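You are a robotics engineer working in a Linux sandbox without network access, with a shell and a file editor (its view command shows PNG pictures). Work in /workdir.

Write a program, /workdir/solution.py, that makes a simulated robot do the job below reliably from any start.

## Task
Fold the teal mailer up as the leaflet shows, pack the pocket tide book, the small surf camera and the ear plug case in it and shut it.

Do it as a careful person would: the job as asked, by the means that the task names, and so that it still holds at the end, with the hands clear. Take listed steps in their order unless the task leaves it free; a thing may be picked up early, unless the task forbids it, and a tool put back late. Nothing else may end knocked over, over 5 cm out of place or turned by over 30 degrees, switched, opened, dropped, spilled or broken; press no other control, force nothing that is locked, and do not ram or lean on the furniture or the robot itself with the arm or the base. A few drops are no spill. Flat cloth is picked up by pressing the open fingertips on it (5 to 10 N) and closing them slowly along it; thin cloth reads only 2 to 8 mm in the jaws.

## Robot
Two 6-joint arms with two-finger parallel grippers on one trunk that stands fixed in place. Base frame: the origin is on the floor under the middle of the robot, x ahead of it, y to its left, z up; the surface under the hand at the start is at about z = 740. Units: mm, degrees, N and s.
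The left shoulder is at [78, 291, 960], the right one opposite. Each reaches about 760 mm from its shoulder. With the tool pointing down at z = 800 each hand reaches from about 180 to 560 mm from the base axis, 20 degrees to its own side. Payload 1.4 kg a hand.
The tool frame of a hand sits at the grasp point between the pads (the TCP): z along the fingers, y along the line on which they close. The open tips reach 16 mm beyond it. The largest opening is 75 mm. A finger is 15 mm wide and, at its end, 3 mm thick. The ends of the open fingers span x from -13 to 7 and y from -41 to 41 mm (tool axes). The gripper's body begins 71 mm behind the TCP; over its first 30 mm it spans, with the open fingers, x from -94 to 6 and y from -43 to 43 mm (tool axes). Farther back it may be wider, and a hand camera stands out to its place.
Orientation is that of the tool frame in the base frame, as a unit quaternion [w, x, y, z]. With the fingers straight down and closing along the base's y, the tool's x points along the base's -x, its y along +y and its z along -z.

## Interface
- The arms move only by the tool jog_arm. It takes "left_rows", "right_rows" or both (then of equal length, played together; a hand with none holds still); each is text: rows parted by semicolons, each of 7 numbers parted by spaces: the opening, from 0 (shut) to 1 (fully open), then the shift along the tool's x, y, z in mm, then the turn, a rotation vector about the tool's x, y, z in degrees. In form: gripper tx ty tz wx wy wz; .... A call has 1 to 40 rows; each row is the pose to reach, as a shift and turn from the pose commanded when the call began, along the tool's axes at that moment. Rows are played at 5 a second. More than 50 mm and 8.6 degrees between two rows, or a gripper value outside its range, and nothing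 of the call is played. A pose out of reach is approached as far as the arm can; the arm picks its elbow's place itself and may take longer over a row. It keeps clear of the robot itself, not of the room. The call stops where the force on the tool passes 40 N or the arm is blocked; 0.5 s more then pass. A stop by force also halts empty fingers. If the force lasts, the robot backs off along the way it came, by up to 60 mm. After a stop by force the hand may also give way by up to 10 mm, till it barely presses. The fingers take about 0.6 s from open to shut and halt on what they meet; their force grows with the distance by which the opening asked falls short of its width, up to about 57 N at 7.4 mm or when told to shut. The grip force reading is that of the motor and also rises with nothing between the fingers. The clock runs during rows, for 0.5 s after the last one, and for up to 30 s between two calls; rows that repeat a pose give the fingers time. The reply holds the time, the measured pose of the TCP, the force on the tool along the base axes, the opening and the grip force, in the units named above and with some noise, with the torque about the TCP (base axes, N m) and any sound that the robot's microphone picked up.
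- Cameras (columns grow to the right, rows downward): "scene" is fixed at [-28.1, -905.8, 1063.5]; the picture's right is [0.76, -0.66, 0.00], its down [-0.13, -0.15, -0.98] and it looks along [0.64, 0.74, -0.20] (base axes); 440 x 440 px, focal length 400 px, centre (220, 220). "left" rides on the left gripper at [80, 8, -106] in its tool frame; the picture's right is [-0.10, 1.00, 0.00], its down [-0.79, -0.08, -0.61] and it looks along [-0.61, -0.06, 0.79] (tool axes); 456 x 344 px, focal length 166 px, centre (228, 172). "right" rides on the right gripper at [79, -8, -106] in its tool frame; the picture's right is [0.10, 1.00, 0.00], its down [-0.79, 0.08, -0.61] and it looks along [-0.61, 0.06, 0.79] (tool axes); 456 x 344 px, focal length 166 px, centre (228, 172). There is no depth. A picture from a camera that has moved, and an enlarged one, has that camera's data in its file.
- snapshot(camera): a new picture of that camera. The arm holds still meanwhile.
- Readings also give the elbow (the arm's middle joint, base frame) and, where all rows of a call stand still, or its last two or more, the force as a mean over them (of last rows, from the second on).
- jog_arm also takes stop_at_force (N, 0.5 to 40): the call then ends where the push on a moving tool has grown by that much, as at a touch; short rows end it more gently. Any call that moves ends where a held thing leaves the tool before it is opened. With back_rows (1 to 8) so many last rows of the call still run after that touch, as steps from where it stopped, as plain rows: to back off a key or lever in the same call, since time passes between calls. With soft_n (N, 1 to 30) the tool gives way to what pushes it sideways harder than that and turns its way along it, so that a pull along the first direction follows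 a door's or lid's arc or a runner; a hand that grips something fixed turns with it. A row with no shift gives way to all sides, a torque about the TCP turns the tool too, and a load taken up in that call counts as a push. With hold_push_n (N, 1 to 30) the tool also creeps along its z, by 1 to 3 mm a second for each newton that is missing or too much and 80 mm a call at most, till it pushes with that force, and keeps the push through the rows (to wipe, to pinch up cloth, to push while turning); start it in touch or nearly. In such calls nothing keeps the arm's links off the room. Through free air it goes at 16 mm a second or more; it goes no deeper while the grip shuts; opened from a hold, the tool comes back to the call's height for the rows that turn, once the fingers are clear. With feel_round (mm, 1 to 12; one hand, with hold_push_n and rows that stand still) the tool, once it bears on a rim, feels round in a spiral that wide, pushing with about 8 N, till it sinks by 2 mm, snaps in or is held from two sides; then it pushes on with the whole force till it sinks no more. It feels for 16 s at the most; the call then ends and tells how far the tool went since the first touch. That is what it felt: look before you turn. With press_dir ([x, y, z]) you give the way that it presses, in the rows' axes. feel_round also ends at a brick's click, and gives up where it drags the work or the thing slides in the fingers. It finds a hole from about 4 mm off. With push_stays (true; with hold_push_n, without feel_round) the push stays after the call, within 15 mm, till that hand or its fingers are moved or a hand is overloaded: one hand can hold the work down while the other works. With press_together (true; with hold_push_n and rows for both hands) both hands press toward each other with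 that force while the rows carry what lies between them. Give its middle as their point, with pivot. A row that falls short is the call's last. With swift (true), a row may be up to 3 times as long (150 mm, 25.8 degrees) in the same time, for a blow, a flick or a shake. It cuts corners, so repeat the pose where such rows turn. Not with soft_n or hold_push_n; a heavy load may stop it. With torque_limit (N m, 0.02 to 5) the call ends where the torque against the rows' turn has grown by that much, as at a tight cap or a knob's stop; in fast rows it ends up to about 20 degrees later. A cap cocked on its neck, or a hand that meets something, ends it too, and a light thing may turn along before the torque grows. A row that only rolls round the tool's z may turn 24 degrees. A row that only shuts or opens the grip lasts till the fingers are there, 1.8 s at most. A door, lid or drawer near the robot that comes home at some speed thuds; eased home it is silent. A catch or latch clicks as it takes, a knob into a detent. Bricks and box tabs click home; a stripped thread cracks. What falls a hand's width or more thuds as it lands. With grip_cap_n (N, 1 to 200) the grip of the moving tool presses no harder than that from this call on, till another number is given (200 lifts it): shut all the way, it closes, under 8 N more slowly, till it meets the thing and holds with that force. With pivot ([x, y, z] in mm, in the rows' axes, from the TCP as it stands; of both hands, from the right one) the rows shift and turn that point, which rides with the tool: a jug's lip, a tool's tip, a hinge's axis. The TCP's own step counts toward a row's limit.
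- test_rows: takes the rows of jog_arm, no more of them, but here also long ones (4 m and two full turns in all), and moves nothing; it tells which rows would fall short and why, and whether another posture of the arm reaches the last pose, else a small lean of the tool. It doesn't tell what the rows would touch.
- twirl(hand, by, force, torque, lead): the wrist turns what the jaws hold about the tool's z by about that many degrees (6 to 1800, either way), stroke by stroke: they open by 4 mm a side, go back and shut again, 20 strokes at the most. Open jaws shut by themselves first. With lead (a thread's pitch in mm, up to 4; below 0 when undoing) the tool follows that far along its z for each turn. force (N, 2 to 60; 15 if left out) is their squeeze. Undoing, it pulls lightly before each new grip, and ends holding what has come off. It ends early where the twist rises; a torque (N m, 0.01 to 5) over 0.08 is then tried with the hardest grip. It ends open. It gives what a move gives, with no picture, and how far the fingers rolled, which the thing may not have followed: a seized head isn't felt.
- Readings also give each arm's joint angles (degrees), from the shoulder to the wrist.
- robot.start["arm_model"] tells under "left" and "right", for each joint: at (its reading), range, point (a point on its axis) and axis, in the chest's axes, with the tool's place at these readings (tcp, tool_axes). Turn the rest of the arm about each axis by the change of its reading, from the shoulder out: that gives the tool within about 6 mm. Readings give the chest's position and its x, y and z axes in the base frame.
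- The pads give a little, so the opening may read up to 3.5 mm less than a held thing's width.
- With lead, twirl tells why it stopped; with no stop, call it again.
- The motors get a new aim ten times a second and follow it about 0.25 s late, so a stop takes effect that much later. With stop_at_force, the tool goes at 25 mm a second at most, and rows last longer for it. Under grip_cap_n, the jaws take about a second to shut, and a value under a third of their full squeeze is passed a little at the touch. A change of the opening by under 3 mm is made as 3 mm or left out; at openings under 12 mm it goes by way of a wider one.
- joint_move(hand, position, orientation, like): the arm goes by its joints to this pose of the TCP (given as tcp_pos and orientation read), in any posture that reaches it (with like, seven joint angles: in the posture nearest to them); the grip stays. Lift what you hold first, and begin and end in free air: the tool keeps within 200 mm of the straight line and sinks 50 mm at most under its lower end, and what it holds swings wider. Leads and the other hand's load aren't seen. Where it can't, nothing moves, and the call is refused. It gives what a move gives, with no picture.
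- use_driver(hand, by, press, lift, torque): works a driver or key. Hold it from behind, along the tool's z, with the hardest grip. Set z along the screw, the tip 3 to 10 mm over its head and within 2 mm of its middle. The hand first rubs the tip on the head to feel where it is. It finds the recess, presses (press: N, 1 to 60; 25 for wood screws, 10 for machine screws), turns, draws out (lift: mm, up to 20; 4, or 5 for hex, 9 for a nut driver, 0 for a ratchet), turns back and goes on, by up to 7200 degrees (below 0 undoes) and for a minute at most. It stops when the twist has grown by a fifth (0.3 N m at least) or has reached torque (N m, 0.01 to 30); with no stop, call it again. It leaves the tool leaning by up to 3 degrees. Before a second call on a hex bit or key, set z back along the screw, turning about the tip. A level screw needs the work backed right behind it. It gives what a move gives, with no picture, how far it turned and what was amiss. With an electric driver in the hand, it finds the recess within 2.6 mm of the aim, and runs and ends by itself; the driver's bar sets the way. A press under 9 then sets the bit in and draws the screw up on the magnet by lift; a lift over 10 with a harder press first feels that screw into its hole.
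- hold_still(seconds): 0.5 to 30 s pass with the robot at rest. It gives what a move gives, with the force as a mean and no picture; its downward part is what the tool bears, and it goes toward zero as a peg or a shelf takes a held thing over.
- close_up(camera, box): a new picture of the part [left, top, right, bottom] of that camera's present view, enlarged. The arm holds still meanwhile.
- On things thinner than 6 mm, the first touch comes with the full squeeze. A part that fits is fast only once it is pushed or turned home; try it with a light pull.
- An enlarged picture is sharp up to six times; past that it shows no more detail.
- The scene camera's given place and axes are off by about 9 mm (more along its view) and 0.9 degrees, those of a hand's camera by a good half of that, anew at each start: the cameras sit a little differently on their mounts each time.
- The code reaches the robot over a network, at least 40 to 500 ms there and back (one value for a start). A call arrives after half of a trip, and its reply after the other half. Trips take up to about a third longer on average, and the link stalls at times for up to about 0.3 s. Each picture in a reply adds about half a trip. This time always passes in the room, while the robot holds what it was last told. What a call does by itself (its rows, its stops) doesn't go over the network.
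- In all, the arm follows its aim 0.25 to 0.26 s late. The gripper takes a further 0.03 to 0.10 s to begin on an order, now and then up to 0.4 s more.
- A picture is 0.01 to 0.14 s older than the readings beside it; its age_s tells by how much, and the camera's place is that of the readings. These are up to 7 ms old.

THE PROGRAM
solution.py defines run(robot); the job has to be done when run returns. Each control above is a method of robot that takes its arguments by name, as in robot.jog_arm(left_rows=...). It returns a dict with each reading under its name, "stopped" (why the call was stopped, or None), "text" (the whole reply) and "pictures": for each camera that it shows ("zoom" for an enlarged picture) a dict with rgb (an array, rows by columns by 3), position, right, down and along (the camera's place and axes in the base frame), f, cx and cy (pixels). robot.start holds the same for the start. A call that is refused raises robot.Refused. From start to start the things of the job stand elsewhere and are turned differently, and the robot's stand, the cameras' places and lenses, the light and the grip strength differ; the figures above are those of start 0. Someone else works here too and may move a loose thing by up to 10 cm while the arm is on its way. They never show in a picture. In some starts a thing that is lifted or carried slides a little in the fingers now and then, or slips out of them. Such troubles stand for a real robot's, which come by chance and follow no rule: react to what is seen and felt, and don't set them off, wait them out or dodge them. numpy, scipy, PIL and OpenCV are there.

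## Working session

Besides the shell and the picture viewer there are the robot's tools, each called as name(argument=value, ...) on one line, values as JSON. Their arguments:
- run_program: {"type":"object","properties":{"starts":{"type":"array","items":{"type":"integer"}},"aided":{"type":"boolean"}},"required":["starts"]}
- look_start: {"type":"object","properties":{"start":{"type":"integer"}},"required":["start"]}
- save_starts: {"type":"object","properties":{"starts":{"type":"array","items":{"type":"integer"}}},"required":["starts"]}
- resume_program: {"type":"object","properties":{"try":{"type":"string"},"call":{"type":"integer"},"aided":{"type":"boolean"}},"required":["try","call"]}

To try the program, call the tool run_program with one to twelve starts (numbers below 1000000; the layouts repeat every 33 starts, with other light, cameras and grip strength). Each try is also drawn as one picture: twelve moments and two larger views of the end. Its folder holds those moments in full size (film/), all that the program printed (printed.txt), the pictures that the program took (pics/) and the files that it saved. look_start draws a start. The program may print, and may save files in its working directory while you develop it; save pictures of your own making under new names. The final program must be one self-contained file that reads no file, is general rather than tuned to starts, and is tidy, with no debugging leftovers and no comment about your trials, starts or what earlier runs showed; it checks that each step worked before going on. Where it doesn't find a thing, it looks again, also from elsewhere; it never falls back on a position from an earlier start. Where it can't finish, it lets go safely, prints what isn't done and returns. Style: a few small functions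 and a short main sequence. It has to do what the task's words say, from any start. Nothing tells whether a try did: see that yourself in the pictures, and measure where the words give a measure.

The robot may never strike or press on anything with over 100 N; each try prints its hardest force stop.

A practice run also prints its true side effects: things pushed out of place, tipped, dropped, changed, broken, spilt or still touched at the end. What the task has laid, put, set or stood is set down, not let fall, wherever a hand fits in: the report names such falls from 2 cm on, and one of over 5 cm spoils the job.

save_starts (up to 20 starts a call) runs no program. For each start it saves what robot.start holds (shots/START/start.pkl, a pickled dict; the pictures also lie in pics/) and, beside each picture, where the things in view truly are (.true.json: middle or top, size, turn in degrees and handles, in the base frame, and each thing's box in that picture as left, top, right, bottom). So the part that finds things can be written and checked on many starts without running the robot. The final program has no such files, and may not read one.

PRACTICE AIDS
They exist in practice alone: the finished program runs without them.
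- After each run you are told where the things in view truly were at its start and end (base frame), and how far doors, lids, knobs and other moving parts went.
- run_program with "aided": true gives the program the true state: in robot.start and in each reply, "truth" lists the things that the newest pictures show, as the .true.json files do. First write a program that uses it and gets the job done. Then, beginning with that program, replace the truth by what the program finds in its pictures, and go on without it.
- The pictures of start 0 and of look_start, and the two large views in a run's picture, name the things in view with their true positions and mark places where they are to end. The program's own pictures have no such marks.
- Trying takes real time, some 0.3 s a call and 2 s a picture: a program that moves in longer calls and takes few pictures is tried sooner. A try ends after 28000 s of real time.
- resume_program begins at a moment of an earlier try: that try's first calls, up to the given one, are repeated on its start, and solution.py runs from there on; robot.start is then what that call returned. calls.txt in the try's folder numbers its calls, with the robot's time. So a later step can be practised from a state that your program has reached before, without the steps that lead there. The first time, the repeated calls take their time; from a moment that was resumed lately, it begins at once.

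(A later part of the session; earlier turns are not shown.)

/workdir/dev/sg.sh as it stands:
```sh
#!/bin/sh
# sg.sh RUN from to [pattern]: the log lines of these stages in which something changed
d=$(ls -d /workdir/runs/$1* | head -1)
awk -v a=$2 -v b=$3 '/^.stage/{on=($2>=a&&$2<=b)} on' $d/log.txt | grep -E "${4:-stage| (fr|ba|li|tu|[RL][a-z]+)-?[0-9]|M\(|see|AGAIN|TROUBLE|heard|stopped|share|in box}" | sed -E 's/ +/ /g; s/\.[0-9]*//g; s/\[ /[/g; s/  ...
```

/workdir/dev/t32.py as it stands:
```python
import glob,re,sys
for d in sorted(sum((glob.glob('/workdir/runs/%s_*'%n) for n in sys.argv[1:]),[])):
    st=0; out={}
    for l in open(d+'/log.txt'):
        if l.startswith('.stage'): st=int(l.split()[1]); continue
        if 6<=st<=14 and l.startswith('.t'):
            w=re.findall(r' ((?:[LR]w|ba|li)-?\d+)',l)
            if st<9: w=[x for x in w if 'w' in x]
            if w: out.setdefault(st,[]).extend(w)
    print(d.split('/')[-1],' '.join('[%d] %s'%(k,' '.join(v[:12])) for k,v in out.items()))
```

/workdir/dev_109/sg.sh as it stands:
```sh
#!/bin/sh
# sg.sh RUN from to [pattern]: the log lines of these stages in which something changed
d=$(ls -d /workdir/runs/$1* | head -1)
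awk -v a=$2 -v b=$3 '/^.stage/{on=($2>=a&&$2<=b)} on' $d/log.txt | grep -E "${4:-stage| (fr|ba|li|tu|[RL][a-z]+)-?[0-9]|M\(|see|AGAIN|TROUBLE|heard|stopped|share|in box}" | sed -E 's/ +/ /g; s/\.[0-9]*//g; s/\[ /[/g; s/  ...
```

run_program(starts=[35,37,39,40,42,63,62,104], aided=true)

```text
start 35: the program ran to its end; ended at 1489 s after 883 calls; force stops 0; side effects: none; picture: runs/115_start35/film.png
truly, at the start (base frame, mm): teal mailer middle [398.0, -26.0, 741.0], turned -48.0 degrees; pocket tide book middle [521.0, 270.0, 748.0], turned -7.0 degrees; teal mailer inside top [401.0, -23.0, 743.0], turned -48.0 degrees; small surf camera middle [307.0, -185.0, 752.0], turned -11.0 degrees; ear plug case middle [380.0, 239.0, 749.0], turned -33.0 degrees; teal mailer front wall middle [334.0, -83.0, 741.0], turned to 0.0 degrees (shut 90.0, open 0.0); teal mailer right front ear middle [409.0, -165.0, 741.0], turned to -0.0 degrees (shut 90.0, open 0.0); teal mailer left front ear middle [261.0, 1.0, 741.0], turned to -0.0 degrees (shut 90.0, open 0.0); teal mailer left inner wall middle [270.0, 117.0, 741.0], turned to 0.0 degrees (shut 90.0, open 0.0); teal mailer left wall top middle [293.0, 92.0, 741.0], turned to 0.0 degrees (shut 90.0, open 0.0); teal mailer right outer wall middle [479.0, -118.0, 741.0], turned to -0.0 degrees (shut 90.0, open 0.0); teal mailer left outer wall middle [316.0, 66.0, 741.0], turned to -0.0 degrees (shut 90.0, open 0.0); teal mailer left back ear middle [387.0, 113.0, 741.0], turned to 0.0 degrees (shut 90.0, open 0.0); teal mailer right wall top middle [502.0, -144.0, 741.0], turned to 0.0 degrees (shut 90.0, open 0.0); teal mailer back wall middle [462.0, 31.0, 741.0], turned to -0.0 degrees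 (shut 90.0, open 0.0); teal mailer right inner wall middle [525.0, -169.0, 741.0], turned to 0.0 degrees (shut 90.0, open 0.0)
truly, at the end (base frame, mm): teal mailer middle [431.0, 108.0, 741.0], turned -87.0 degrees; teal mailer inside top [435.0, 108.0, 743.0], turned -87.0 degrees; small surf camera middle [409.0, 131.0, 755.0], turned 93.0 degrees; teal mailer left wall top middle [426.0, 195.0, 804.0], turned to 90.5 degrees (shut 90.0, open 0.0); teal mailer left front ear middle [396.0, 193.0, 772.0], turned to 89.5 degrees (shut 90.0, open 0.0); teal mailer left outer wall middle [426.0, 198.0, 773.0], turned to 89.6 degrees (shut 90.0, open 0.0); teal mailer left inner wall middle [426.0, 191.0, 773.0], turned to 88.9 degrees (shut 90.0, open 0.0); teal mailer left back ear middle [456.0, 197.0, 771.0], turned to 89.5 degrees (shut 90.0, open 0.0); teal mailer front wall middle [377.0, 104.0, 773.0], turned to 89.2 degrees (shut 90.0, open 0.0); teal mailer tuck flap middle [380.0, 105.0, 772.0], turned to 88.6 degrees (shut 90.0, open 0.0); teal mailer lid middle [432.0, 108.0, 802.0], turned to 91.1 degrees (shut 90.0, open 0.0); teal mailer back wall middle [485.0, 111.0, 773.0], turned to 91.2 degrees (shut 90.0, open 0.0); teal mailer right wall top middle [436.0, 20.0, 805.0], turned to 87.6 degrees (shut 90.0, open 0.0); teal mailer right lid wing middle [437.0, 29.0, 779.0], turned to 91.9 degrees (shut 90.0, open 0.0); teal mailer right front ear middle [406.0, 18.0, 772.0], turned to 89.5 degrees (shut 90.0, open 0.0); teal mailer right inner wall middle [436.0, 24.0, 774.0], turned to 91.8 degrees (shut 90.0, open 0.0)
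truly, parts that move: teal mailer front wall turns from 90 (shut) to 0 (open) degrees: 0 at the start, 0 to 142.1 on the way, 89.2 at the end; teal mailer right front ear turns from 90 (shut) to 0 (open) degrees: -0 at the start, -11.7 to 153.3 on the way, 89.5 at the end; teal mailer left front ear turns from 90 (shut) to 0 (open) degrees: -0 at the start, -11.7 to 156.7 on the way, 89.5 at the end; teal mailer left inner wall turns from 90 (shut) to 0 (open) degrees: 0 at the start, -0.1 to 107.9 on the way, 88.9 at the end; teal mailer left wall top turns from 90 (shut) to 0 (open) degrees: 0 at the start, -0.2 to 98.1 on the way, 90.5 at the end; teal mailer right outer wall turns from 90 (shut) to 0 (open) degrees: -0 at the start, -0 to 90.5 on the way, 89.6 at the end; teal mailer left outer wall turns from 90 (shut) to 0 (open) degrees: -0 at the start, -0 to 90.4 on the way, 89.6 at the end; teal mailer left back ear turns from 90 (shut) to 0 (open) degrees: 0 at the start, -47.2 to 157.3 on the way, 89.5 at the end

start 37: the program ran to its end; ended at 1586 s after 947 calls; force stops 0; side effects: none; picture: runs/115_start37/film.png
truly, at the start (base frame, mm): teal mailer middle [522.0, -15.0, 741.0], turned 123.0 degrees; pocket tide book middle [661.0, 318.0, 748.0], turned -180.0 degrees; teal mailer inside top [519.0, -18.0, 743.0], turned 123.0 degrees; small surf camera middle [537.0, -226.0, 752.0], turned -72.0 degrees; ear plug case middle [397.0, 285.0, 749.0], turned -96.0 degrees; teal mailer lid middle [381.0, -108.0, 741.0], turned to -0.0 degrees (shut 90.0, open 0.0); teal mailer right lid wing middle [324.0, -23.0, 741.0], turned to 0.0 degrees (shut 90.0, open 0.0); teal mailer tuck flap middle [314.0, -152.0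, 741.0], turned to -0.0 degrees (shut 90.0, open 0.0); teal mailer right inner wall middle [417.0, 145.0, 741.0], turned to 0.0 degrees (shut 90.0, open 0.0); teal mailer back wall middle [451.0, -62.0, 741.0], turned to -0.0 degrees (shut 90.0, open 0.0); teal mailer right back ear middle [391.0, 31.0, 741.0], turned to 0.0 degrees (shut 90.0, open 0.0); teal mailer right wall top middle [436.0, 116.0, 741.0], turned to 0.0 degrees (shut 90.0, open 0.0); teal mailer left lid wing middle [437.0, -194.0, 741.0], turned to 0.0 degrees (shut 90.0, open 0.0); teal mailer right outer wall middle [455.0, 87.0, 741.0], turned to -0.0 degrees (shut 90.0, open 0.0); teal mailer left back ear middle [513.0, -154.0, 741.0], turned to 0.0 degrees (shut 90.0, open 0.0); teal mailer right front ear middle [531.0, 124.0, 741.0], turned to -0.0 degrees (shut 90.0, open 0.0)
truly, at the end (base frame, mm): teal mailer middle [448.0, 105.0, 741.0], turned -94.0 degrees; teal mailer inside top [452.0, 105.0, 743.0], turned -94.0 degrees; small surf camera middle [430.0, 131.0, 755.0], turned -97.0 degrees; teal mailer left wall top middle [455.0, 192.0, 805.0], turned to 90.3 degrees (shut 90.0, open 0.0); teal mailer left front ear middle [424.0, 195.0, 772.0], turned to 89.5 degrees (shut 90.0, open 0.0); teal mailer left outer wall middle [455.0, 196.0, 773.0], turned to 89.6 degrees (shut 90.0, open 0.0); teal mailer left inner wall middle [454.0, 189.0, 774.0], turned to 89.0 degrees (shut 90.0, open 0.0); teal mailer left back ear middle [484.0, 190.0, 771.0], turned to 89.5 degrees (shut 90.0, open 0.0); teal mailer front wall middle [394.0, 109.0, 773.0], turned to 89.2 degrees (shut 90.0, open 0.0); teal mailer tuck flap middle [397.0, 109.0, 772.0], turned to 88.2 degrees (shut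 90.0, open 0.0); teal mailer lid middle [448.0, 105.0, 802.0], turned to 91.3 degrees (shut 90.0, open 0.0); teal mailer back wall middle [501.0, 101.0, 773.0], turned to 91.2 degrees (shut 90.0, open 0.0); teal mailer right wall top middle [442.0, 17.0, 805.0], turned to 84.6 degrees (shut 90.0, open 0.0); teal mailer right front ear middle [411.0, 20.0, 772.0], turned to 89.5 degrees (shut 90.0, open 0.0); teal mailer right lid wing middle [443.0, 27.0, 779.0], turned to 92.8 degrees (shut 90.0, open 0.0); teal mailer right inner wall middle [442.0, 21.0, 774.0], turned to 95.0 degrees (shut 90.0, open 0.0)
truly, parts that move: teal mailer lid turns from 90 (shut) to 0 (open) degrees: -0 at the start, -5.2 to 91.4 on the way, 91.3 at the end; teal mailer right lid wing turns from 90 (shut) to 0 (open) degrees: 0 at the start, 0 to 156.5 on the way, 92.8 at the end; teal mailer tuck flap turns from 90 (shut) to 0 (open) degrees: -0 at the start, -0.6 to 140.9 on the way, 88.2 at the end; teal mailer right inner wall turns from 90 (shut) to 0 (open) degrees: 0 at the start, -0.1 to 110.6 on the way, 95 at the end; teal mailer back wall turns from 90 (shut) to 0 (open) degrees: -0 at the start, -0.1 to 147.4 on the way, 91.2 at the end; teal mailer right back ear turns from 90 (shut) to 0 (open) degrees: 0 at the start, -29.4 to 151.4 on the way, 89.5 at the end; teal mailer right wall top turns from 90 (shut) to 0 (open) degrees: 0 at the start, 0 to 98.3 on the way, 84.6 at the end; teal mailer left lid wing turns from 90 (shut) to 0 (open) degrees: 0 at the start, -0.1 to 163.3 on the way, 95.5 at the end

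start 39: the program ran to its end; ended at 1717 s after 981 calls; force stops 0; side effects: none; picture: runs/115_start39/film.png
truly, at the start (base frame, mm): teal mailer middle [321.0, 35.0, 741.0], turned -76.0 degrees; pocket tide book middle [402.0, 311.0, 748.0], turned -6.0 degrees; teal mailer inside top [325.0, 36.0, 743.0], turned -76.0 degrees; small surf camera middle [285.0, -328.0, 752.0], turned -20.0 degrees; ear plug case middle [293.0, 347.0, 749.0], turned 110.0 degrees; teal mailer front wall middle [238.0, 15.0, 741.0], turned to 0.0 degrees (shut 90.0, open 0.0); teal mailer right front ear middle [265.0, -93.0, 741.0], turned to -0.0 degrees (shut 90.0, open 0.0); teal mailer right outer wall middle [350.0, -84.0, 741.0], turned to -0.0 degrees (shut 90.0, open 0.0); teal mailer left wall top middle [284.0, 188.0, 741.0], turned to 0.0 degrees (shut 90.0, open 0.0); teal mailer left outer wall middle [292.0, 154.0, 741.0], turned to -0.0 degrees (shut 90.0, open 0.0); teal mailer left inner wall middle [276.0, 221.0, 741.0], turned to 0.0 degrees (shut 90.0, open 0.0); teal mailer right wall top middle [358.0, -118.0, 741.0], turned to 0.0 degrees (shut 90.0, open 0.0); teal mailer left front ear middle [213.0, 123.0, 741.0], turned to -0.0 degrees (shut 90.0, open 0.0); teal mailer left back ear middle [377.0, 163.0, 741.0], turned to 0.0 degrees (shut 90.0, open 0.0); teal mailer right inner wall middle [366.0, -152.0, 741.0], turned to 0.0 degrees (shut 90.0, open 0.0); teal mailer back wall middle [404.0, 55.0, 741.0], turned to -0.0 degrees (shut 90.0, open 0.0)
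truly, at the end (base frame, mm): teal mailer middle [453.0, 91.0, 741.0], turned -91.0 degrees; teal mailer inside top [457.0, 91.0, 743.0], turned -91.0 degrees; small surf camera middle [432.0, 119.0, 755.0], turned -92.0 degrees; teal mailer left wall top middle [454.0, 178.0, 805.0], turned to 88.0 degrees (shut 90.0, open 0.0); teal mailer left front ear middle [423.0, 179.0, 772.0], turned to 89.5 degrees (shut 90.0, open 0.0); teal mailer left lid wing middle [450.0, 168.0, 795.0], turned to 95.6 degrees (shut 90.0, open 0.0); teal mailer left outer wall middle [454.0, 182.0, 773.0], turned to 89.6 degrees (shut 90.0, open 0.0); teal mailer left inner wall middle [454.0, 175.0, 774.0], turned to 91.4 degrees (shut 90.0, open 0.0); teal mailer left back ear middle [483.0, 178.0, 771.0], turned to 89.5 degrees (shut 90.0, open 0.0); teal mailer tuck flap middle [403.0, 91.0, 802.0], turned to 101.3 degrees (shut 90.0, open 0.0); teal mailer lid middle [454.0, 91.0, 817.0], turned to 74.9 degrees (shut 90.0, open 0.0); teal mailer front wall middle [398.0, 91.0, 773.0], turned to 89.4 degrees (shut 90.0, open 0.0); teal mailer back wall middle [506.0, 90.0, 773.0], turned to 91.0 degrees (shut 90.0, open 0.0); leaflet middle [674.0, -301.0, 873.0], turned -93.0 degrees; teal mailer right lid wing middle [448.0, 12.0, 795.0], turned to 90.9 degrees (shut 90.0, open 0.0); teal mailer right wall top middle [451.0, 3.0, 805.0], turned to 86.1 degrees (shut 90.0, open 0.0)
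truly, parts that move: teal mailer front wall turns from 90 (shut) to 0 (open) degrees: 0 at the start, 0 to 142.2 on the way, 89.4 at the end; teal mailer right front ear turns from 90 (shut) to 0 (open) degrees: -0 at the start, -12 to 149.7 on the way, 89.5 at the end; teal mailer right outer wall turns from 90 (shut) to 0 (open) degrees: -0 at the start, -0 to 90.4 on the way, 89.6 at the end; teal mailer left wall top turns from 90 (shut) to 0 (open) degrees: 0 at the start, -0.2 to 98.7 on the way, 88 at the end; teal mailer left outer wall turns from 90 (shut) to 0 (open) degrees: -0 at the start, -0 to 90.5 on the way, 89.6 at the end; teal mailer left inner wall turns from 90 (shut) to 0 (open) degrees: 0 at the start, -0.1 to 108.9 on the way, 91.4 at the end; teal mailer right wall top turns from 90 (shut) to 0 (open) degrees: 0 at the start, -0.1 to 98.5 on the way, 86.1 at the end; teal mailer left front ear turns from 90 (shut) to 0 (open) degrees: -0 at the start, -12 to 156.1 on the way, 89.5 at the end
Not done: shutting the lid, and the steps after it.

start 40: the program ran to its end; ended at 1399 s after 824 calls; force stops 0; side effects: none; picture: runs/115_start40/film.png
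truly, at the start (base frame, mm): teal mailer middle [384.0, -16.0, 741.0], turned -21.0 degrees; pocket tide book middle [490.0, 318.0, 748.0], turned -153.0 degrees; teal mailer inside top [386.0, -12.0, 743.0], turned -21.0 degrees; small surf camera middle [338.0, -390.0, 752.0], turned -108.0 degrees; ear plug case middle [346.0, 307.0, 749.0], turned -91.0 degrees; teal mailer left back ear middle [310.0, 102.0, 741.0], turned to 0.0 degrees (shut 90.0, open 0.0); teal mailer left front ear middle [250.0, -55.0, 741.0], turned to -0.0 degrees (shut 90.0, open 0.0); teal mailer left lid wing middle [348.0, 179.0, 741.0], turned to 0.0 degrees (shut 90.0, open 0.0); teal mailer front wall middle [354.0, -96.0, 741.0], turned to 0.0 degrees (shut 90.0, open 0.0); teal mailer left outer wall middle [270.0, 27.0, 741.0], turned to -0.0 degrees (shut 90.0, open 0.0); teal mailer left wall top middle [237.0, 40.0, 741.0], turned to -0.0 degrees (shut 90.0, open 0.0); teal mailer left inner wall middle [205.0, 52.0, 741.0], turned to -0.0 degrees (shut 90.0, open 0.0); teal mailer back wall middle [415.0, 64.0, 741.0], turned to -0.0 degrees (shut 90.0, open 0.0); teal mailer lid middle [444.0, 142.0, 741.0], turned to -0.0 degrees (shut 90.0, open 0.0); teal mailer tuck flap middle [473.0, 217.0, 741.0], turned to -0.0 degrees (shut 90.0, open 0.0); teal mailer right front ear middle [459.0, -134.0, 741.0], turned to -0.0 degrees (shut 90.0, open 0.0)
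truly, at the end (base frame, mm): teal mailer middle [451.0, 108.0, 741.0], turned -91.0 degrees; teal mailer inside top [455.0, 108.0, 743.0], turned -91.0 degrees; small surf camera middle [429.0, 132.0, 755.0], turned -91.0 degrees; teal mailer left wall top middle [453.0, 195.0, 805.0], turned to 84.3 degrees (shut 90.0, open 0.0); teal mailer left front ear middle [422.0, 196.0, 772.0], turned to 89.5 degrees (shut 90.0, open 0.0); teal mailer left outer wall middle [453.0, 199.0, 773.0], turned to 89.6 degrees (shut 90.0, open 0.0); teal mailer left inner wall middle [453.0, 192.0, 774.0], turned to 95.0 degrees (shut 90.0, open 0.0); teal mailer left lid wing middle [454.0, 186.0, 779.0], turned to 94.0 degrees (shut 90.0, open 0.0); teal mailer left back ear middle [482.0, 195.0, 771.0], turned to 89.5 degrees (shut 90.0, open 0.0); teal mailer front wall middle [397.0, 108.0, 773.0], turned to 89.2 degrees (shut 90.0, open 0.0); teal mailer tuck flap middle [400.0, 108.0, 772.0], turned to 88.3 degrees (shut 90.0, open 0.0); teal mailer lid middle [452.0, 108.0, 802.0], turned to 91.3 degrees (shut 90.0, open 0.0); teal mailer back wall middle [505.0, 107.0, 773.0], turned to 91.2 degrees (shut 90.0, open 0.0); teal mailer right wall top middle [450.0, 20.0, 805.0], turned to 86.3 degrees (shut 90.0, open 0.0); teal mailer right front ear middle [420.0, 20.0, 772.0], turned to 89.5 degrees (shut 90.0, open 0.0); teal mailer right lid wing middle [452.0, 30.0, 779.0], turned to 93.5 degrees (shut 90.0, open 0.0)
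truly, parts that move: teal mailer left back ear turns from 90 (shut) to 0 (open) degrees: 0 at the start, -33.5 to 156.8 on the way, 89.5 at the end; teal mailer left front ear turns from 90 (shut) to 0 (open) degrees: -0 at the start, -11.2 to 153.4 on the way, 89.5 at the end; teal mailer left lid wing turns from 90 (shut) to 0 (open) degrees: 0 at the start, 0 to 159.8 on the way, 94 at the end; teal mailer front wall turns from 90 (shut) to 0 (open) degrees: 0 at the start, 0 to 141.8 on the way, 89.2 at the end; teal mailer left outer wall turns from 90 (shut) to 0 (open) degrees: -0 at the start, -0 to 90.4 on the way, 89.6 at the end; teal mailer left wall top turns from 90 (shut) to 0 (open) degrees: -0 at the start, -0.1 to 98.2 on the way, 84.3 at the end; teal mailer left inner wall turns from 90 (shut) to 0 (open) degrees: -0 at the start, -0 to 109.7 on the way, 95 at the end; teal mailer back wall turns from 90 (shut) to 0 (open) degrees: -0 at the start, -0 to 148.3 on the way, 91.2 at the end

start 42: the program ran to its end; ended at 1541 s after 935 calls; force stops 1, the hardest at 40 N; side effects: none; picture: runs/115_start42/film.png
truly, at the start (base frame, mm): teal mailer middle [394.0, -67.0, 741.0], turned -76.0 degrees; pocket tide book middle [475.0, 265.0, 748.0], turned 149.0 degrees; teal mailer inside top [398.0, -66.0, 743.0], turned -76.0 degrees; small surf camera middle [335.0, -362.0, 752.0], turned -117.0 degrees; ear plug case middle [301.0, 332.0, 749.0], turned 177.0 degrees; teal mailer front wall middle [312.0, -89.0, 741.0], turned to 0.0 degrees (shut 90.0, open 0.0); teal mailer right front ear middle [341.0, -196.0, 741.0], turned to -0.0 degrees (shut 90.0, open 0.0); teal mailer right outer wall middle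 [425.0, -186.0, 741.0], turned to -0.0 degrees (shut 90.0, open 0.0); teal mailer left inner wall middle [347.0, 118.0, 741.0], turned to 0.0 degrees (shut 90.0, open 0.0); teal mailer left wall top middle [355.0, 85.0, 741.0], turned to 0.0 degrees (shut 90.0, open 0.0); teal mailer right wall top middle [434.0, -220.0, 741.0], turned to 0.0 degrees (shut 90.0, open 0.0); teal mailer left front ear middle [285.0, 19.0, 741.0], turned to -0.0 degrees (shut 90.0, open 0.0); teal mailer left outer wall middle [364.0, 51.0, 741.0], turned to -0.0 degrees (shut 90.0, open 0.0); teal mailer right inner wall middle [442.0, -253.0, 741.0], turned to 0.0 degrees (shut 90.0, open 0.0); teal mailer back wall middle [477.0, -46.0, 741.0], turned to -0.0 degrees (shut 90.0, open 0.0); teal mailer right back ear middle [504.0, -154.0, 741.0], turned to 0.0 degrees (shut 90.0, open 0.0)
truly, at the end (base frame, mm): teal mailer middle [437.0, 91.0, 741.0], turned -89.0 degrees; teal mailer inside top [441.0, 91.0, 743.0], turned -89.0 degrees; small surf camera middle [418.0, 114.0, 755.0], turned -91.0 degrees; teal mailer left wall top middle [435.0, 178.0, 805.0], turned to 90.3 degrees (shut 90.0, open 0.0); teal mailer left front ear middle [405.0, 178.0, 772.0], turned to 89.5 degrees (shut 90.0, open 0.0); teal mailer left outer wall middle [435.0, 182.0, 773.0], turned to 89.6 degrees (shut 90.0, open 0.0); teal mailer left inner wall middle [436.0, 175.0, 773.0], turned to 89.0 degrees (shut 90.0, open 0.0); teal mailer left back ear middle [465.0, 179.0, 771.0], turned to 89.5 degrees (shut 90.0, open 0.0); leaflet middle [607.0, -411.0, 873.0], turned -93.0 degrees; teal mailer front wall middle [382.0, 90.0, 773.0], turned to 89.3 degrees (shut 90.0, open 0.0); teal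 mailer tuck flap middle [385.0, 90.0, 774.0], turned to 89.2 degrees (shut 90.0, open 0.0); teal mailer lid middle [437.0, 91.0, 803.0], turned to 90.5 degrees (shut 90.0, open 0.0); teal mailer back wall middle [490.0, 91.0, 773.0], turned to 91.1 degrees (shut 90.0, open 0.0)
truly, parts that move: teal mailer front wall turns from 90 (shut) to 0 (open) degrees: 0 at the start, 0 to 141.3 on the way, 89.3 at the end; teal mailer right front ear turns from 90 (shut) to 0 (open) degrees: -0 at the start, -10.4 to 151.2 on the way, 89.5 at the end; teal mailer right outer wall turns from 90 (shut) to 0 (open) degrees: -0 at the start, -0 to 90.5 on the way, 89.6 at the end; teal mailer left inner wall turns from 90 (shut) to 0 (open) degrees: 0 at the start, -0.1 to 105.6 on the way, 89 at the end; teal mailer left wall top turns from 90 (shut) to 0 (open) degrees: 0 at the start, -0.1 to 99 on the way, 90.3 at the end; teal mailer right wall top turns from 90 (shut) to 0 (open) degrees: 0 at the start, 0 to 98.3 on the way, 89 at the end; teal mailer left front ear turns from 90 (shut) to 0 (open) degrees: -0 at the start, -10.4 to 158.3 on the way, 89.5 at the end; teal mailer left outer wall turns from 90 (shut) to 0 (open) degrees: -0 at the start, -0 to 90.5 on the way, 89.6 at the end

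start 63: the program ran to its end; ended at 1498 s after 834 calls; force stops 0; side effects: none; picture: runs/115_start63/film.png
truly, at the start (base frame, mm): teal mailer middle [483.0, 96.0, 741.0], turned 152.0 degrees; pocket tide book middle [563.0, 405.0, 748.0], turned -107.0 degrees; teal mailer inside top [481.0, 93.0, 743.0], turned 152.0 degrees; small surf camera middle [270.0, -205.0, 752.0], turned 107.0 degrees; ear plug case middle [572.0, 274.0, 749.0], turned -31.0 degrees; teal mailer right lid wing middle [313.0, -6.0, 741.0], turned to 0.0 degrees (shut 90.0, open 0.0); teal mailer tuck flap middle [366.0, -124.0, 741.0], turned to -0.0 degrees (shut 90.0, open 0.0); teal mailer lid middle [404.0, -53.0, 741.0], turned to -0.0 degrees (shut 90.0, open 0.0); teal mailer right back ear middle [345.0, 74.0, 741.0], turned to 0.0 degrees (shut 90.0, open 0.0); teal mailer back wall middle [443.0, 21.0, 741.0], turned to -0.0 degrees (shut 90.0, open 0.0); teal mailer right outer wall middle [375.0, 154.0, 741.0], turned to -0.0 degrees (shut 90.0, open 0.0); teal mailer left lid wing middle [495.0, -102.0, 741.0], turned to 0.0 degrees (shut 90.0, open 0.0); teal mailer right wall top middle [344.0, 170.0, 741.0], turned to 0.0 degrees (shut 90.0, open 0.0); teal mailer right inner wall middle [314.0, 186.0, 741.0], turned to 0.0 degrees (shut 90.0, open 0.0); teal mailer left back ear middle [542.0, -30.0, 741.0], turned to 0.0 degrees (shut 90.0, open 0.0); teal mailer right front ear middle [424.0, 223.0, 741.0], turned to -0.0 degrees (shut 90.0, open 0.0)
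truly, at the end (base frame, mm): teal mailer middle [453.0, 113.0, 741.0], turned -93.0 degrees; teal mailer inside top [457.0, 112.0, 743.0], turned -93.0 degrees; small surf camera middle [437.0, 138.0, 755.0], turned 87.0 degrees; teal mailer left wall top middle [458.0, 200.0, 805.0], turned to 85.4 degrees (shut 90.0, open 0.0); teal mailer left front ear middle [427.0, 202.0, 772.0], turned to 89.5 degrees (shut 90.0, open 0.0); teal mailer left outer wall middle [458.0, 204.0, 773.0], turned to 89.6 degrees (shut 90.0, open 0.0); teal mailer left inner wall middle [457.0, 196.0, 774.0], turned to 93.9 degrees (shut 90.0, open 0.0); teal mailer left back ear middle [487.0, 198.0, 771.0], turned to 89.5 degrees (shut 90.0, open 0.0); teal mailer front wall middle [398.0, 116.0, 773.0], turned to 89.2 degrees (shut 90.0, open 0.0); teal mailer tuck flap middle [401.0, 116.0, 772.0], turned to 88.3 degrees (shut 90.0, open 0.0); teal mailer lid middle [453.0, 113.0, 802.0], turned to 91.3 degrees (shut 90.0, open 0.0); teal mailer back wall middle [506.0, 110.0, 773.0], turned to 91.2 degrees (shut 90.0, open 0.0); teal mailer right wall top middle [448.0, 25.0, 805.0], turned to 89.2 degrees (shut 90.0, open 0.0); teal mailer right front ear middle [417.0, 27.0, 772.0], turned to 89.5 degrees (shut 90.0, open 0.0); teal mailer right lid wing middle [449.0, 34.0, 779.0], turned to 92.0 degrees (shut 90.0, open 0.0); teal mailer right inner wall middle [448.0, 29.0, 774.0], turned to 90.2 degrees (shut 90.0, open 0.0)
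truly, parts that move: teal mailer right lid wing turns from 90 (shut) to 0 (open) degrees: 0 at the start, -0.2 to 154.9 on the way, 92 at the end; teal mailer tuck flap turns from 90 (shut) to 0 (open) degrees: -0 at the start, -0 to 142.9 on the way, 88.3 at the end; teal mailer lid turns from 90 (shut) to 0 (open) degrees: -0 at the start, -6.4 to 91.4 on the way, 91.3 at the end; teal mailer right back ear turns from 90 (shut) to 0 (open) degrees: 0 at the start, -39.4 to 150 on the way, 89.5 at the end; teal mailer back wall turns from 90 (shut) to 0 (open) degrees: -0 at the start, -0 to 149.7 on the way, 91.2 at the end; teal mailer right outer wall turns from 90 (shut) to 0 (open) degrees: -0 at the start, -0 to 90.4 on the way, 89.6 at the end; teal mailer left lid wing turns from 90 (shut) to 0 (open) degrees: 0 at the start, -0.2 to 159.4 on the way, 94.1 at the end; teal mailer right wall top turns from 90 (shut) to 0 (open) degrees: 0 at the start, 0 to 98.8 on the way, 89.2 at the end

start 62: the program ran to its end; ended at 1448 s after 846 calls; force stops 0; side effects: none; picture: runs/115_start62/film.png
truly, at the start (base frame, mm): teal mailer middle [320.0, 195.0, 741.0], turned 46.0 degrees; pocket tide book middle [512.0, 450.0, 748.0], turned 33.0 degrees; teal mailer inside top [318.0, 198.0, 743.0], turned 46.0 degrees; small surf camera middle [305.0, -157.0, 752.0], turned 69.0 degrees; ear plug case middle [332.0, 451.0, 749.0], turned 63.0 degrees; teal mailer left front ear middle [304.0, 57.0, 741.0], turned to -0.0 degrees (shut 90.0, open 0.0); teal mailer right back ear middle [337.0, 334.0, 741.0], turned to 0.0 degrees (shut 90.0, open 0.0); teal mailer left wall top middle [211.0, 82.0, 741.0], turned to 0.0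 degrees (shut 90.0, open 0.0); teal mailer left outer wall middle [235.0, 107.0, 741.0], turned to -0.0 degrees (shut 90.0, open 0.0); teal mailer right lid wing middle [270.0, 387.0, 741.0], turned to 0.0 degrees (shut 90.0, open 0.0); teal mailer left inner wall middle [187.0, 57.0, 741.0], turned to 0.0 degrees (shut 90.0, open 0.0); teal mailer right wall top middle [430.0, 308.0, 741.0], turned to 0.0 degrees (shut 90.0, open 0.0); teal mailer right inner wall middle [453.0, 333.0, 741.0], turned to 0.0 degrees (shut 90.0, open 0.0); teal mailer right outer wall middle [405.0, 283.0, 741.0], turned to -0.0 degrees (shut 90.0, open 0.0); teal mailer front wall middle [382.0, 136.0, 741.0], turned to 0.0 degrees (shut 90.0, open 0.0); teal mailer left back ear middle [183.0, 174.0, 741.0], turned to 0.0 degrees (shut 90.0, open 0.0)
truly, at the end (base frame, mm): teal mailer middle [438.0, 122.0, 741.0], turned -86.0 degrees; teal mailer inside top [442.0, 122.0, 743.0], turned -86.0 degrees; small surf camera middle [410.0, 147.0, 755.0], turned 94.0 degrees; teal mailer left wall top middle [432.0, 210.0, 805.0], turned to 88.1 degrees (shut 90.0, open 0.0); teal mailer left front ear middle [402.0, 207.0, 772.0], turned to 89.5 degrees (shut 90.0, open 0.0); teal mailer left outer wall middle [432.0, 213.0, 773.0], turned to 89.6 degrees (shut 90.0, open 0.0); teal mailer left inner wall middle [432.0, 206.0, 774.0], turned to 91.3 degrees (shut 90.0, open 0.0); teal mailer left back ear middle [462.0, 211.0, 771.0], turned to 89.5 degrees (shut 90.0, open 0.0); teal mailer front wall middle [384.0, 118.0, 773.0], turned to 89.3 degrees (shut 90.0, open 0.0); teal mailer tuck flap middle [387.0, 119.0, 772.0], turned to 88.2 degrees (shut 90.0, open 0.0); leaflet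 middle [626.0, -259.0, 873.0], turned -109.0 degrees; teal mailer lid middle [438.0, 122.0, 802.0], turned to 91.4 degrees (shut 90.0, open 0.0); teal mailer back wall middle [491.0, 126.0, 773.0], turned to 91.1 degrees (shut 90.0, open 0.0); teal mailer right wall top middle [444.0, 35.0, 805.0], turned to 89.3 degrees (shut 90.0, open 0.0); teal mailer right lid wing middle [444.0, 45.0, 779.0], turned to 95.4 degrees (shut 90.0, open 0.0); teal mailer right front ear middle [413.0, 33.0, 772.0], turned to 89.5 degrees (shut 90.0, open 0.0)
truly, parts that move: teal mailer left front ear turns from 90 (shut) to 0 (open) degrees: -0 at the start, -10.1 to 163.6 on the way, 89.5 at the end; teal mailer right back ear turns from 90 (shut) to 0 (open) degrees: 0 at the start, -57.3 to 164.9 on the way, 89.6 at the end; teal mailer left wall top turns from 90 (shut) to 0 (open) degrees: 0 at the start, 0 to 98.6 on the way, 88.1 at the end; teal mailer left outer wall turns from 90 (shut) to 0 (open) degrees: -0 at the start, -0 to 90.5 on the way, 89.6 at the end; teal mailer right lid wing turns from 90 (shut) to 0 (open) degrees: 0 at the start, -2 to 164 on the way, 95.4 at the end; teal mailer left inner wall turns from 90 (shut) to 0 (open) degrees: 0 at the start, -0.1 to 109.9 on the way, 91.3 at the end; teal mailer right wall top turns from 90 (shut) to 0 (open) degrees: 0 at the start, -0.1 to 97.3 on the way, 89.3 at the end; teal mailer right inner wall turns from 90 (shut) to 0 (open) degrees: 0 at the start, -0.1 to 112.8 on the way, 90.1 at the end

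start 104: the program ran to its end; ended at 1481 s after 815 calls; force stops 0; side effects: none; picture: runs/115_start104/film.png
truly, at the start (base frame, mm): teal mailer middle [333.0, 43.0, 741.0], turned 44.0 degrees; pocket tide book middle [524.0, 318.0, 748.0], turned -80.0 degrees; teal mailer inside top [330.0, 46.0, 743.0], turned 44.0 degrees; small surf camera middle [343.0, -202.0, 752.0], turned -120.0 degrees; ear plug case middle [499.0, 466.0, 749.0], turned -45.0 degrees; teal mailer right lid wing middle [289.0, 237.0, 741.0], turned to 0.0 degrees (shut 90.0, open 0.0); teal mailer left outer wall middle [245.0, -42.0, 741.0], turned to -0.0 degrees (shut 90.0, open 0.0); teal mailer right back ear middle [355.0, 181.0, 741.0], turned to 0.0 degrees (shut 90.0, open 0.0); teal mailer left wall top middle [220.0, -66.0, 741.0], turned to 0.0 degrees (shut 90.0, open 0.0); teal mailer left back ear middle [195.0, 26.0, 741.0], turned to 0.0 degrees (shut 90.0, open 0.0); teal mailer left front ear middle [312.0, -95.0, 741.0], turned to -0.0 degrees (shut 90.0, open 0.0); teal mailer back wall middle [274.0, 105.0, 741.0], turned to -0.0 degrees (shut 90.0, open 0.0); teal mailer left inner wall middle [196.0, -90.0, 741.0], turned to 0.0 degrees (shut 90.0, open 0.0); teal mailer front wall middle [393.0, -18.0, 741.0], turned to 0.0 degrees (shut 90.0, open 0.0); teal mailer lid middle [215.0, 165.0, 741.0], turned to -0.0 degrees (shut 90.0, open 0.0); teal mailer tuck flap middle [159.0, 223.0, 741.0], turned to -0.0 degrees (shut 90.0, open 0.0)
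truly, at the end (base frame, mm): teal mailer middle [437.0, 108.0, 741.0], turned -94.0 degrees; teal mailer inside top [441.0, 108.0, 743.0], turned -94.0 degrees; small surf camera middle [414.0, 133.0, 755.0], turned -93.0 degrees; teal mailer left wall top middle [443.0, 195.0, 805.0], turned to 89.2 degrees (shut 90.0, open 0.0); teal mailer left front ear middle [412.0, 197.0, 772.0], turned to 89.5 degrees (shut 90.0, open 0.0); teal mailer left outer wall middle [443.0, 199.0, 773.0], turned to 89.6 degrees (shut 90.0, open 0.0); teal mailer left inner wall middle [442.0, 192.0, 774.0], turned to 90.2 degrees (shut 90.0, open 0.0); teal mailer left back ear middle [472.0, 193.0, 771.0], turned to 89.5 degrees (shut 90.0, open 0.0); teal mailer front wall middle [382.0, 111.0, 773.0], turned to 89.2 degrees (shut 90.0, open 0.0); teal mailer tuck flap middle [385.0, 111.0, 772.0], turned to 88.3 degrees (shut 90.0, open 0.0); teal mailer lid middle [437.0, 108.0, 802.0], turned to 91.3 degrees (shut 90.0, open 0.0); leaflet middle [630.0, -291.0, 873.0], turned -105.0 degrees; teal mailer back wall middle [490.0, 104.0, 773.0], turned to 91.2 degrees (shut 90.0, open 0.0); teal mailer right wall top middle [431.0, 20.0, 805.0], turned to 90.0 degrees (shut 90.0, open 0.0); teal mailer right front ear middle [400.0, 22.0, 772.0], turned to 89.5 degrees (shut 90.0, open 0.0); teal mailer right lid wing middle [432.0, 29.0, 779.0], turned to 91.4 degrees (shut 90.0, open 0.0)
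truly, parts that move: teal mailer right lid wing turns from 90 (shut) to 0 (open) degrees: 0 at the start, -0.3 to 156.2 on the way, 91.4 at the end; teal mailer left outer wall turns from 90 (shut) to 0 (open) degrees: -0 at the start, -0 to 90.5 on the way, 89.6 at the end; teal mailer right back ear turns from 90 (shut) to 0 (open) degrees: 0 at the start, -45.3 to 153.2 on the way, 89.5 at the end; teal mailer left wall top turns from 90 (shut) to 0 (open) degrees: 0 at the start, 0 to 98.7 on the way, 89.2 at the end; teal mailer left back ear turns from 90 (shut) to 0 (open) degrees: 0 at the start, -45.3 to 161.1 on the way, 89.5 at the end; teal mailer left front ear turns from 90 (shut) to 0 (open) degrees: -0 at the start, -11.9 to 159.9 on the way, 89.5 at the end; teal mailer back wall turns from 90 (shut) to 0 (open) degrees: -0 at the start, -0 to 151.2 on the way, 91.2 at the end; teal mailer left inner wall turns from 90 (shut) to 0 (open) degrees: 0 at the start, -0.1 to 108.2 on the way, 90.2 at the end
```

```bash
cd /workdir/dev; python3 sm.py 115 | cut -c1-220; python3 t32.py 115; W=150 ./sg.sh 115_start39 21 21 | head -40
```

```text
115_start104 -> shutting the lid t1481 | l3..4 r2..5 | [8 -41 11] -2 0 ; [25 26 12] -111 0 ; [-24 23 15] -93 0
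115_start35 -> shutting the lid t1489 | l6..8 r3..4 | [5 -40 11] 1 0 ; [23 29 12] -58 0 ; [-21 25 15] 90 0
  AGAIN folding the tuck flap | see (441 106 -89) err(-1 -1 -1) li-1/0 tu69/66
  AGAIN folding the lid's right wing | see (441 102 -88) err(-1 -0 1) li-1/-0 tu87/85 Rw88/82
115_start37 -> shutting the lid t1586 | l3..4 r3..4 | [7 -40 11] 179 0 ; [26 29 12] -127 0 ; [-20 25 15] -97 0
  TROUBLE set_aside the camera was not between the jaws
  AGAIN raising the front wall | see (468 72 16) err(-1 -1 -0) fr41/42 ba80/79
  ?see (433 104 -90) err(1 -1 -0) Rfe92/-2 Rbe90/89 fr85/84 ba87/87 after folding the left ears t72
  AGAIN folding the right ears | see (433 104 -90) err(1 -1 -0) Rfe92/-2 Rbe90/89 fr85/84 ba87/87
115_start39 -> folding the lid's left wing t1364 | l6..8 r6..7 | [2 -40 11] -3 0 ; [22 26 12] 6 0 ; [-21 24 15] -94 0
  ?see (430 104 -90) err(3 0 0) Lfe93/111 Lbe100/100 fr85/84 ba90/90 after turning the mailer t460
  AGAIN folding the tuck flap | see (448 101 -91) err(-0 -1 0) li-1/-0 tu62/59
  AGAIN folding the tuck flap | see (447 98 -90) err(0 -1 -0) li-1/-0 tu65/62
  AGAIN shutting the lid | see (442 100 -89) err(2 2 1) li75/76 tu101/95
  AGAIN shutting the lid | see (442 101 -89) err(1 0 0) li74/77 tu102/95
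  AGAIN shutting the lid | see (442 101 -89) err(1 1 0) li74/76 tu102/96
  AGAIN shutting the lid | see (442 101 -89) err(1 2 1) li74/76 tu102/95
  AGAIN shutting the lid | see (443 102 -89) err(0 1 0) li75/76 tu101/96
115_start40 -> shutting the lid t1399 | l2..6 r4..6 | [9 -39 11] -180 0 ; [26 29 12] -134 0 ; [-22 23 15] -91 0
  AGAIN packing the camera | see (446 95 -92) err(-0 -0 -0)
115_start42 -> shutting the lid t1540 | l6..10 r4..8 | [2 -42 11] 177 0 ; [23 25 12] 127 0 ; [-19 25 15] -94 0
  TROUBLE set_aside the case was not between the jaws
  TROUBLE bring_blank stopped in row 2 (right hand):  40 N (the readings are from after the stop); the commanded pose is now the measured
  AGAIN folding the tuck flap | see (453 92 -92) err(-0 -3 -1) li-1/1 tu70/67
  ?see (441 91 -89) err(1 -1 -1) li90/105 tu89/76 after folding the lid's left wi
115_start62 -> shutting the lid t1448 | l2..3 r3..8 | [1 -42 11] 6 0 ; [24 28 12] -4 0 ; [-25 25 15] 94 0
  ?item err [0 11] 66 after finding the mailer t93
  ?item err [5 12] 0 after setting the case aside t1
  ?item err [-0 14] 0 after folding the left inner wa
  ?item err [-2 14] -82 after packing the book t1014
  AGAIN folding the lid's right wing | see (452 91 -91) err(1 1 0) li0/3 tu74/71 Rw37/35
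115_start63 -> shutting the lid t1497 | l1..4 r1..3 | [10 -41 11] -177 0 ; [25 29 12] -154 0 ; [-17 23 15] 88 0
115_start104 [9] ba89 ba75 ba92 ba90 [10] ba66 ba92 ba90 [11] ba88 [13] ba86 ba88
115_start35 [9] ba89 ba76 ba92 [10] ba90 ba92 ba66 ba68 ba92 ba90 [11] ba87 [13] ba86 ba88
115_start37 [9] ba90 ba67 ba92 ba87 [10] ba63 ba65 ba91 ba87 ba91 ba87 [14] ba89
115_start39 [9] ba90 ba79 ba90 [10] ba66 ba69 ba91 [11] ba90 ba88 [14] ba89
115_start40 [9] ba90 ba70 ba91 ba88 [10] ba64 ba92 ba88 [13] ba86 ba88
115_start42 [6] Rw-2 [9] ba89 ba79 ba92 [10] ba89 ba68 ba69 ba92 [11] ba87 [14] ba89
115_start62 [6] Rw-2 [9] ba88 ba78 ba92 [10] ba91 ba71 ba92 [11] ba90 ba87 [14] ba89
115_start63 [9] ba88 ba73 ba92 ba89 [10] ba65 ba66 ba92 ba89 [13] ba88 ba86 ba88
stage 21 1364
t1378 l[494 113 936] e[-3 0 -2] F[8 -3 2] w58 tu78
t1380 l[484 113 885] e[-0 0 -5] F[-9 3 -1] w41 li3 tu127
t1381 l[463 111 882] e[-6 -1 -0] F[6 -1 3] w41 li14 tu121
t1383 l[447 110 870] e[-4 -2 -2] F[7 -2 3] w41 li28
t1384 l[438 110 859] e[1 -1 1] F[6 -2 2] w41 li36 tu125
t1387 r[421 -37 859] e[0 0 0] F[1 2 -3] w0 ba91
t1388 l[423 111 842] e[-3 -1 -1] F[3 -3 2] w41 M(453 89 -90 t0) li52 tu122
t1389 l[414 112 819] e[-5 -0 -7] F[0 0 4] w41 li69 tu118
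t1396 r[428 49 830] e[-2 -3 -6] F[4 0 2] w0 li74 tu120
t1398 l[413 113 827] e[2 -1 3] F[3 -1 -2] w50 tu113
t1400 l[365 138 893] e[0 -0 2] F[3 -1 -1] w50 tu102
t1402 r[423 49 806] e[0 -3 1] F[-0 -4 14] w0 li91 tu93
t1424 r[423 53 875] e[0 0 0] F[0 -1 -2] w0 li75 tu101
 see (442 100 -89) err(2 2 1) li75/76 tu101/95
AGAIN shutting the lid
t1464 r[419 52 806] e[-1 -4 1] F[-2 -3 14] w0 li91 tu93
t1487 r[421 56 874] e[0 0 -0] F[-1 0 -2] w0 li74 tu102
 see (442 101 -89) err(1 0 0) li74/77 tu102/95
AGAIN shutting the lid
t1526 r[418 51 806] e[-1 -4 1] F[-1 -3 13] w0 li91 tu93
t1548 r[420 54 873] e[0 -1 -1] F[1 -0 -2] w0 li74 tu102
 see (442 101 -89) err(1 1 0) li74/76 tu102/96
AGAIN shutting the lid
t1588 r[417 52 806] e[-2 -4 1] F[-2 -4 13] w0 li91 tu93
t1610 r[419 55 875] e[-1 -1 0] F[0 -0 -2] w0 li74 tu102
 see (442 101 -89) err(1 2 1) li74/76 tu102/95
AGAIN shutting the lid
t1650 r[419 53 806] e[-1 -3 1] F[-1 -4 13] w0 li91 tu93
t1670 r[419 54 806] e[-1 -3 1] F[-1 -3 13] w0 M(453 91 -91 t0)
t1672 r[421 56 874] e[0 -1 -0] F[-3 -0 -2] w0 li75 tu101
 see (443 102 -89) err(0 1 0) li75/76 tu101/96
AGAIN shutting the lid
```

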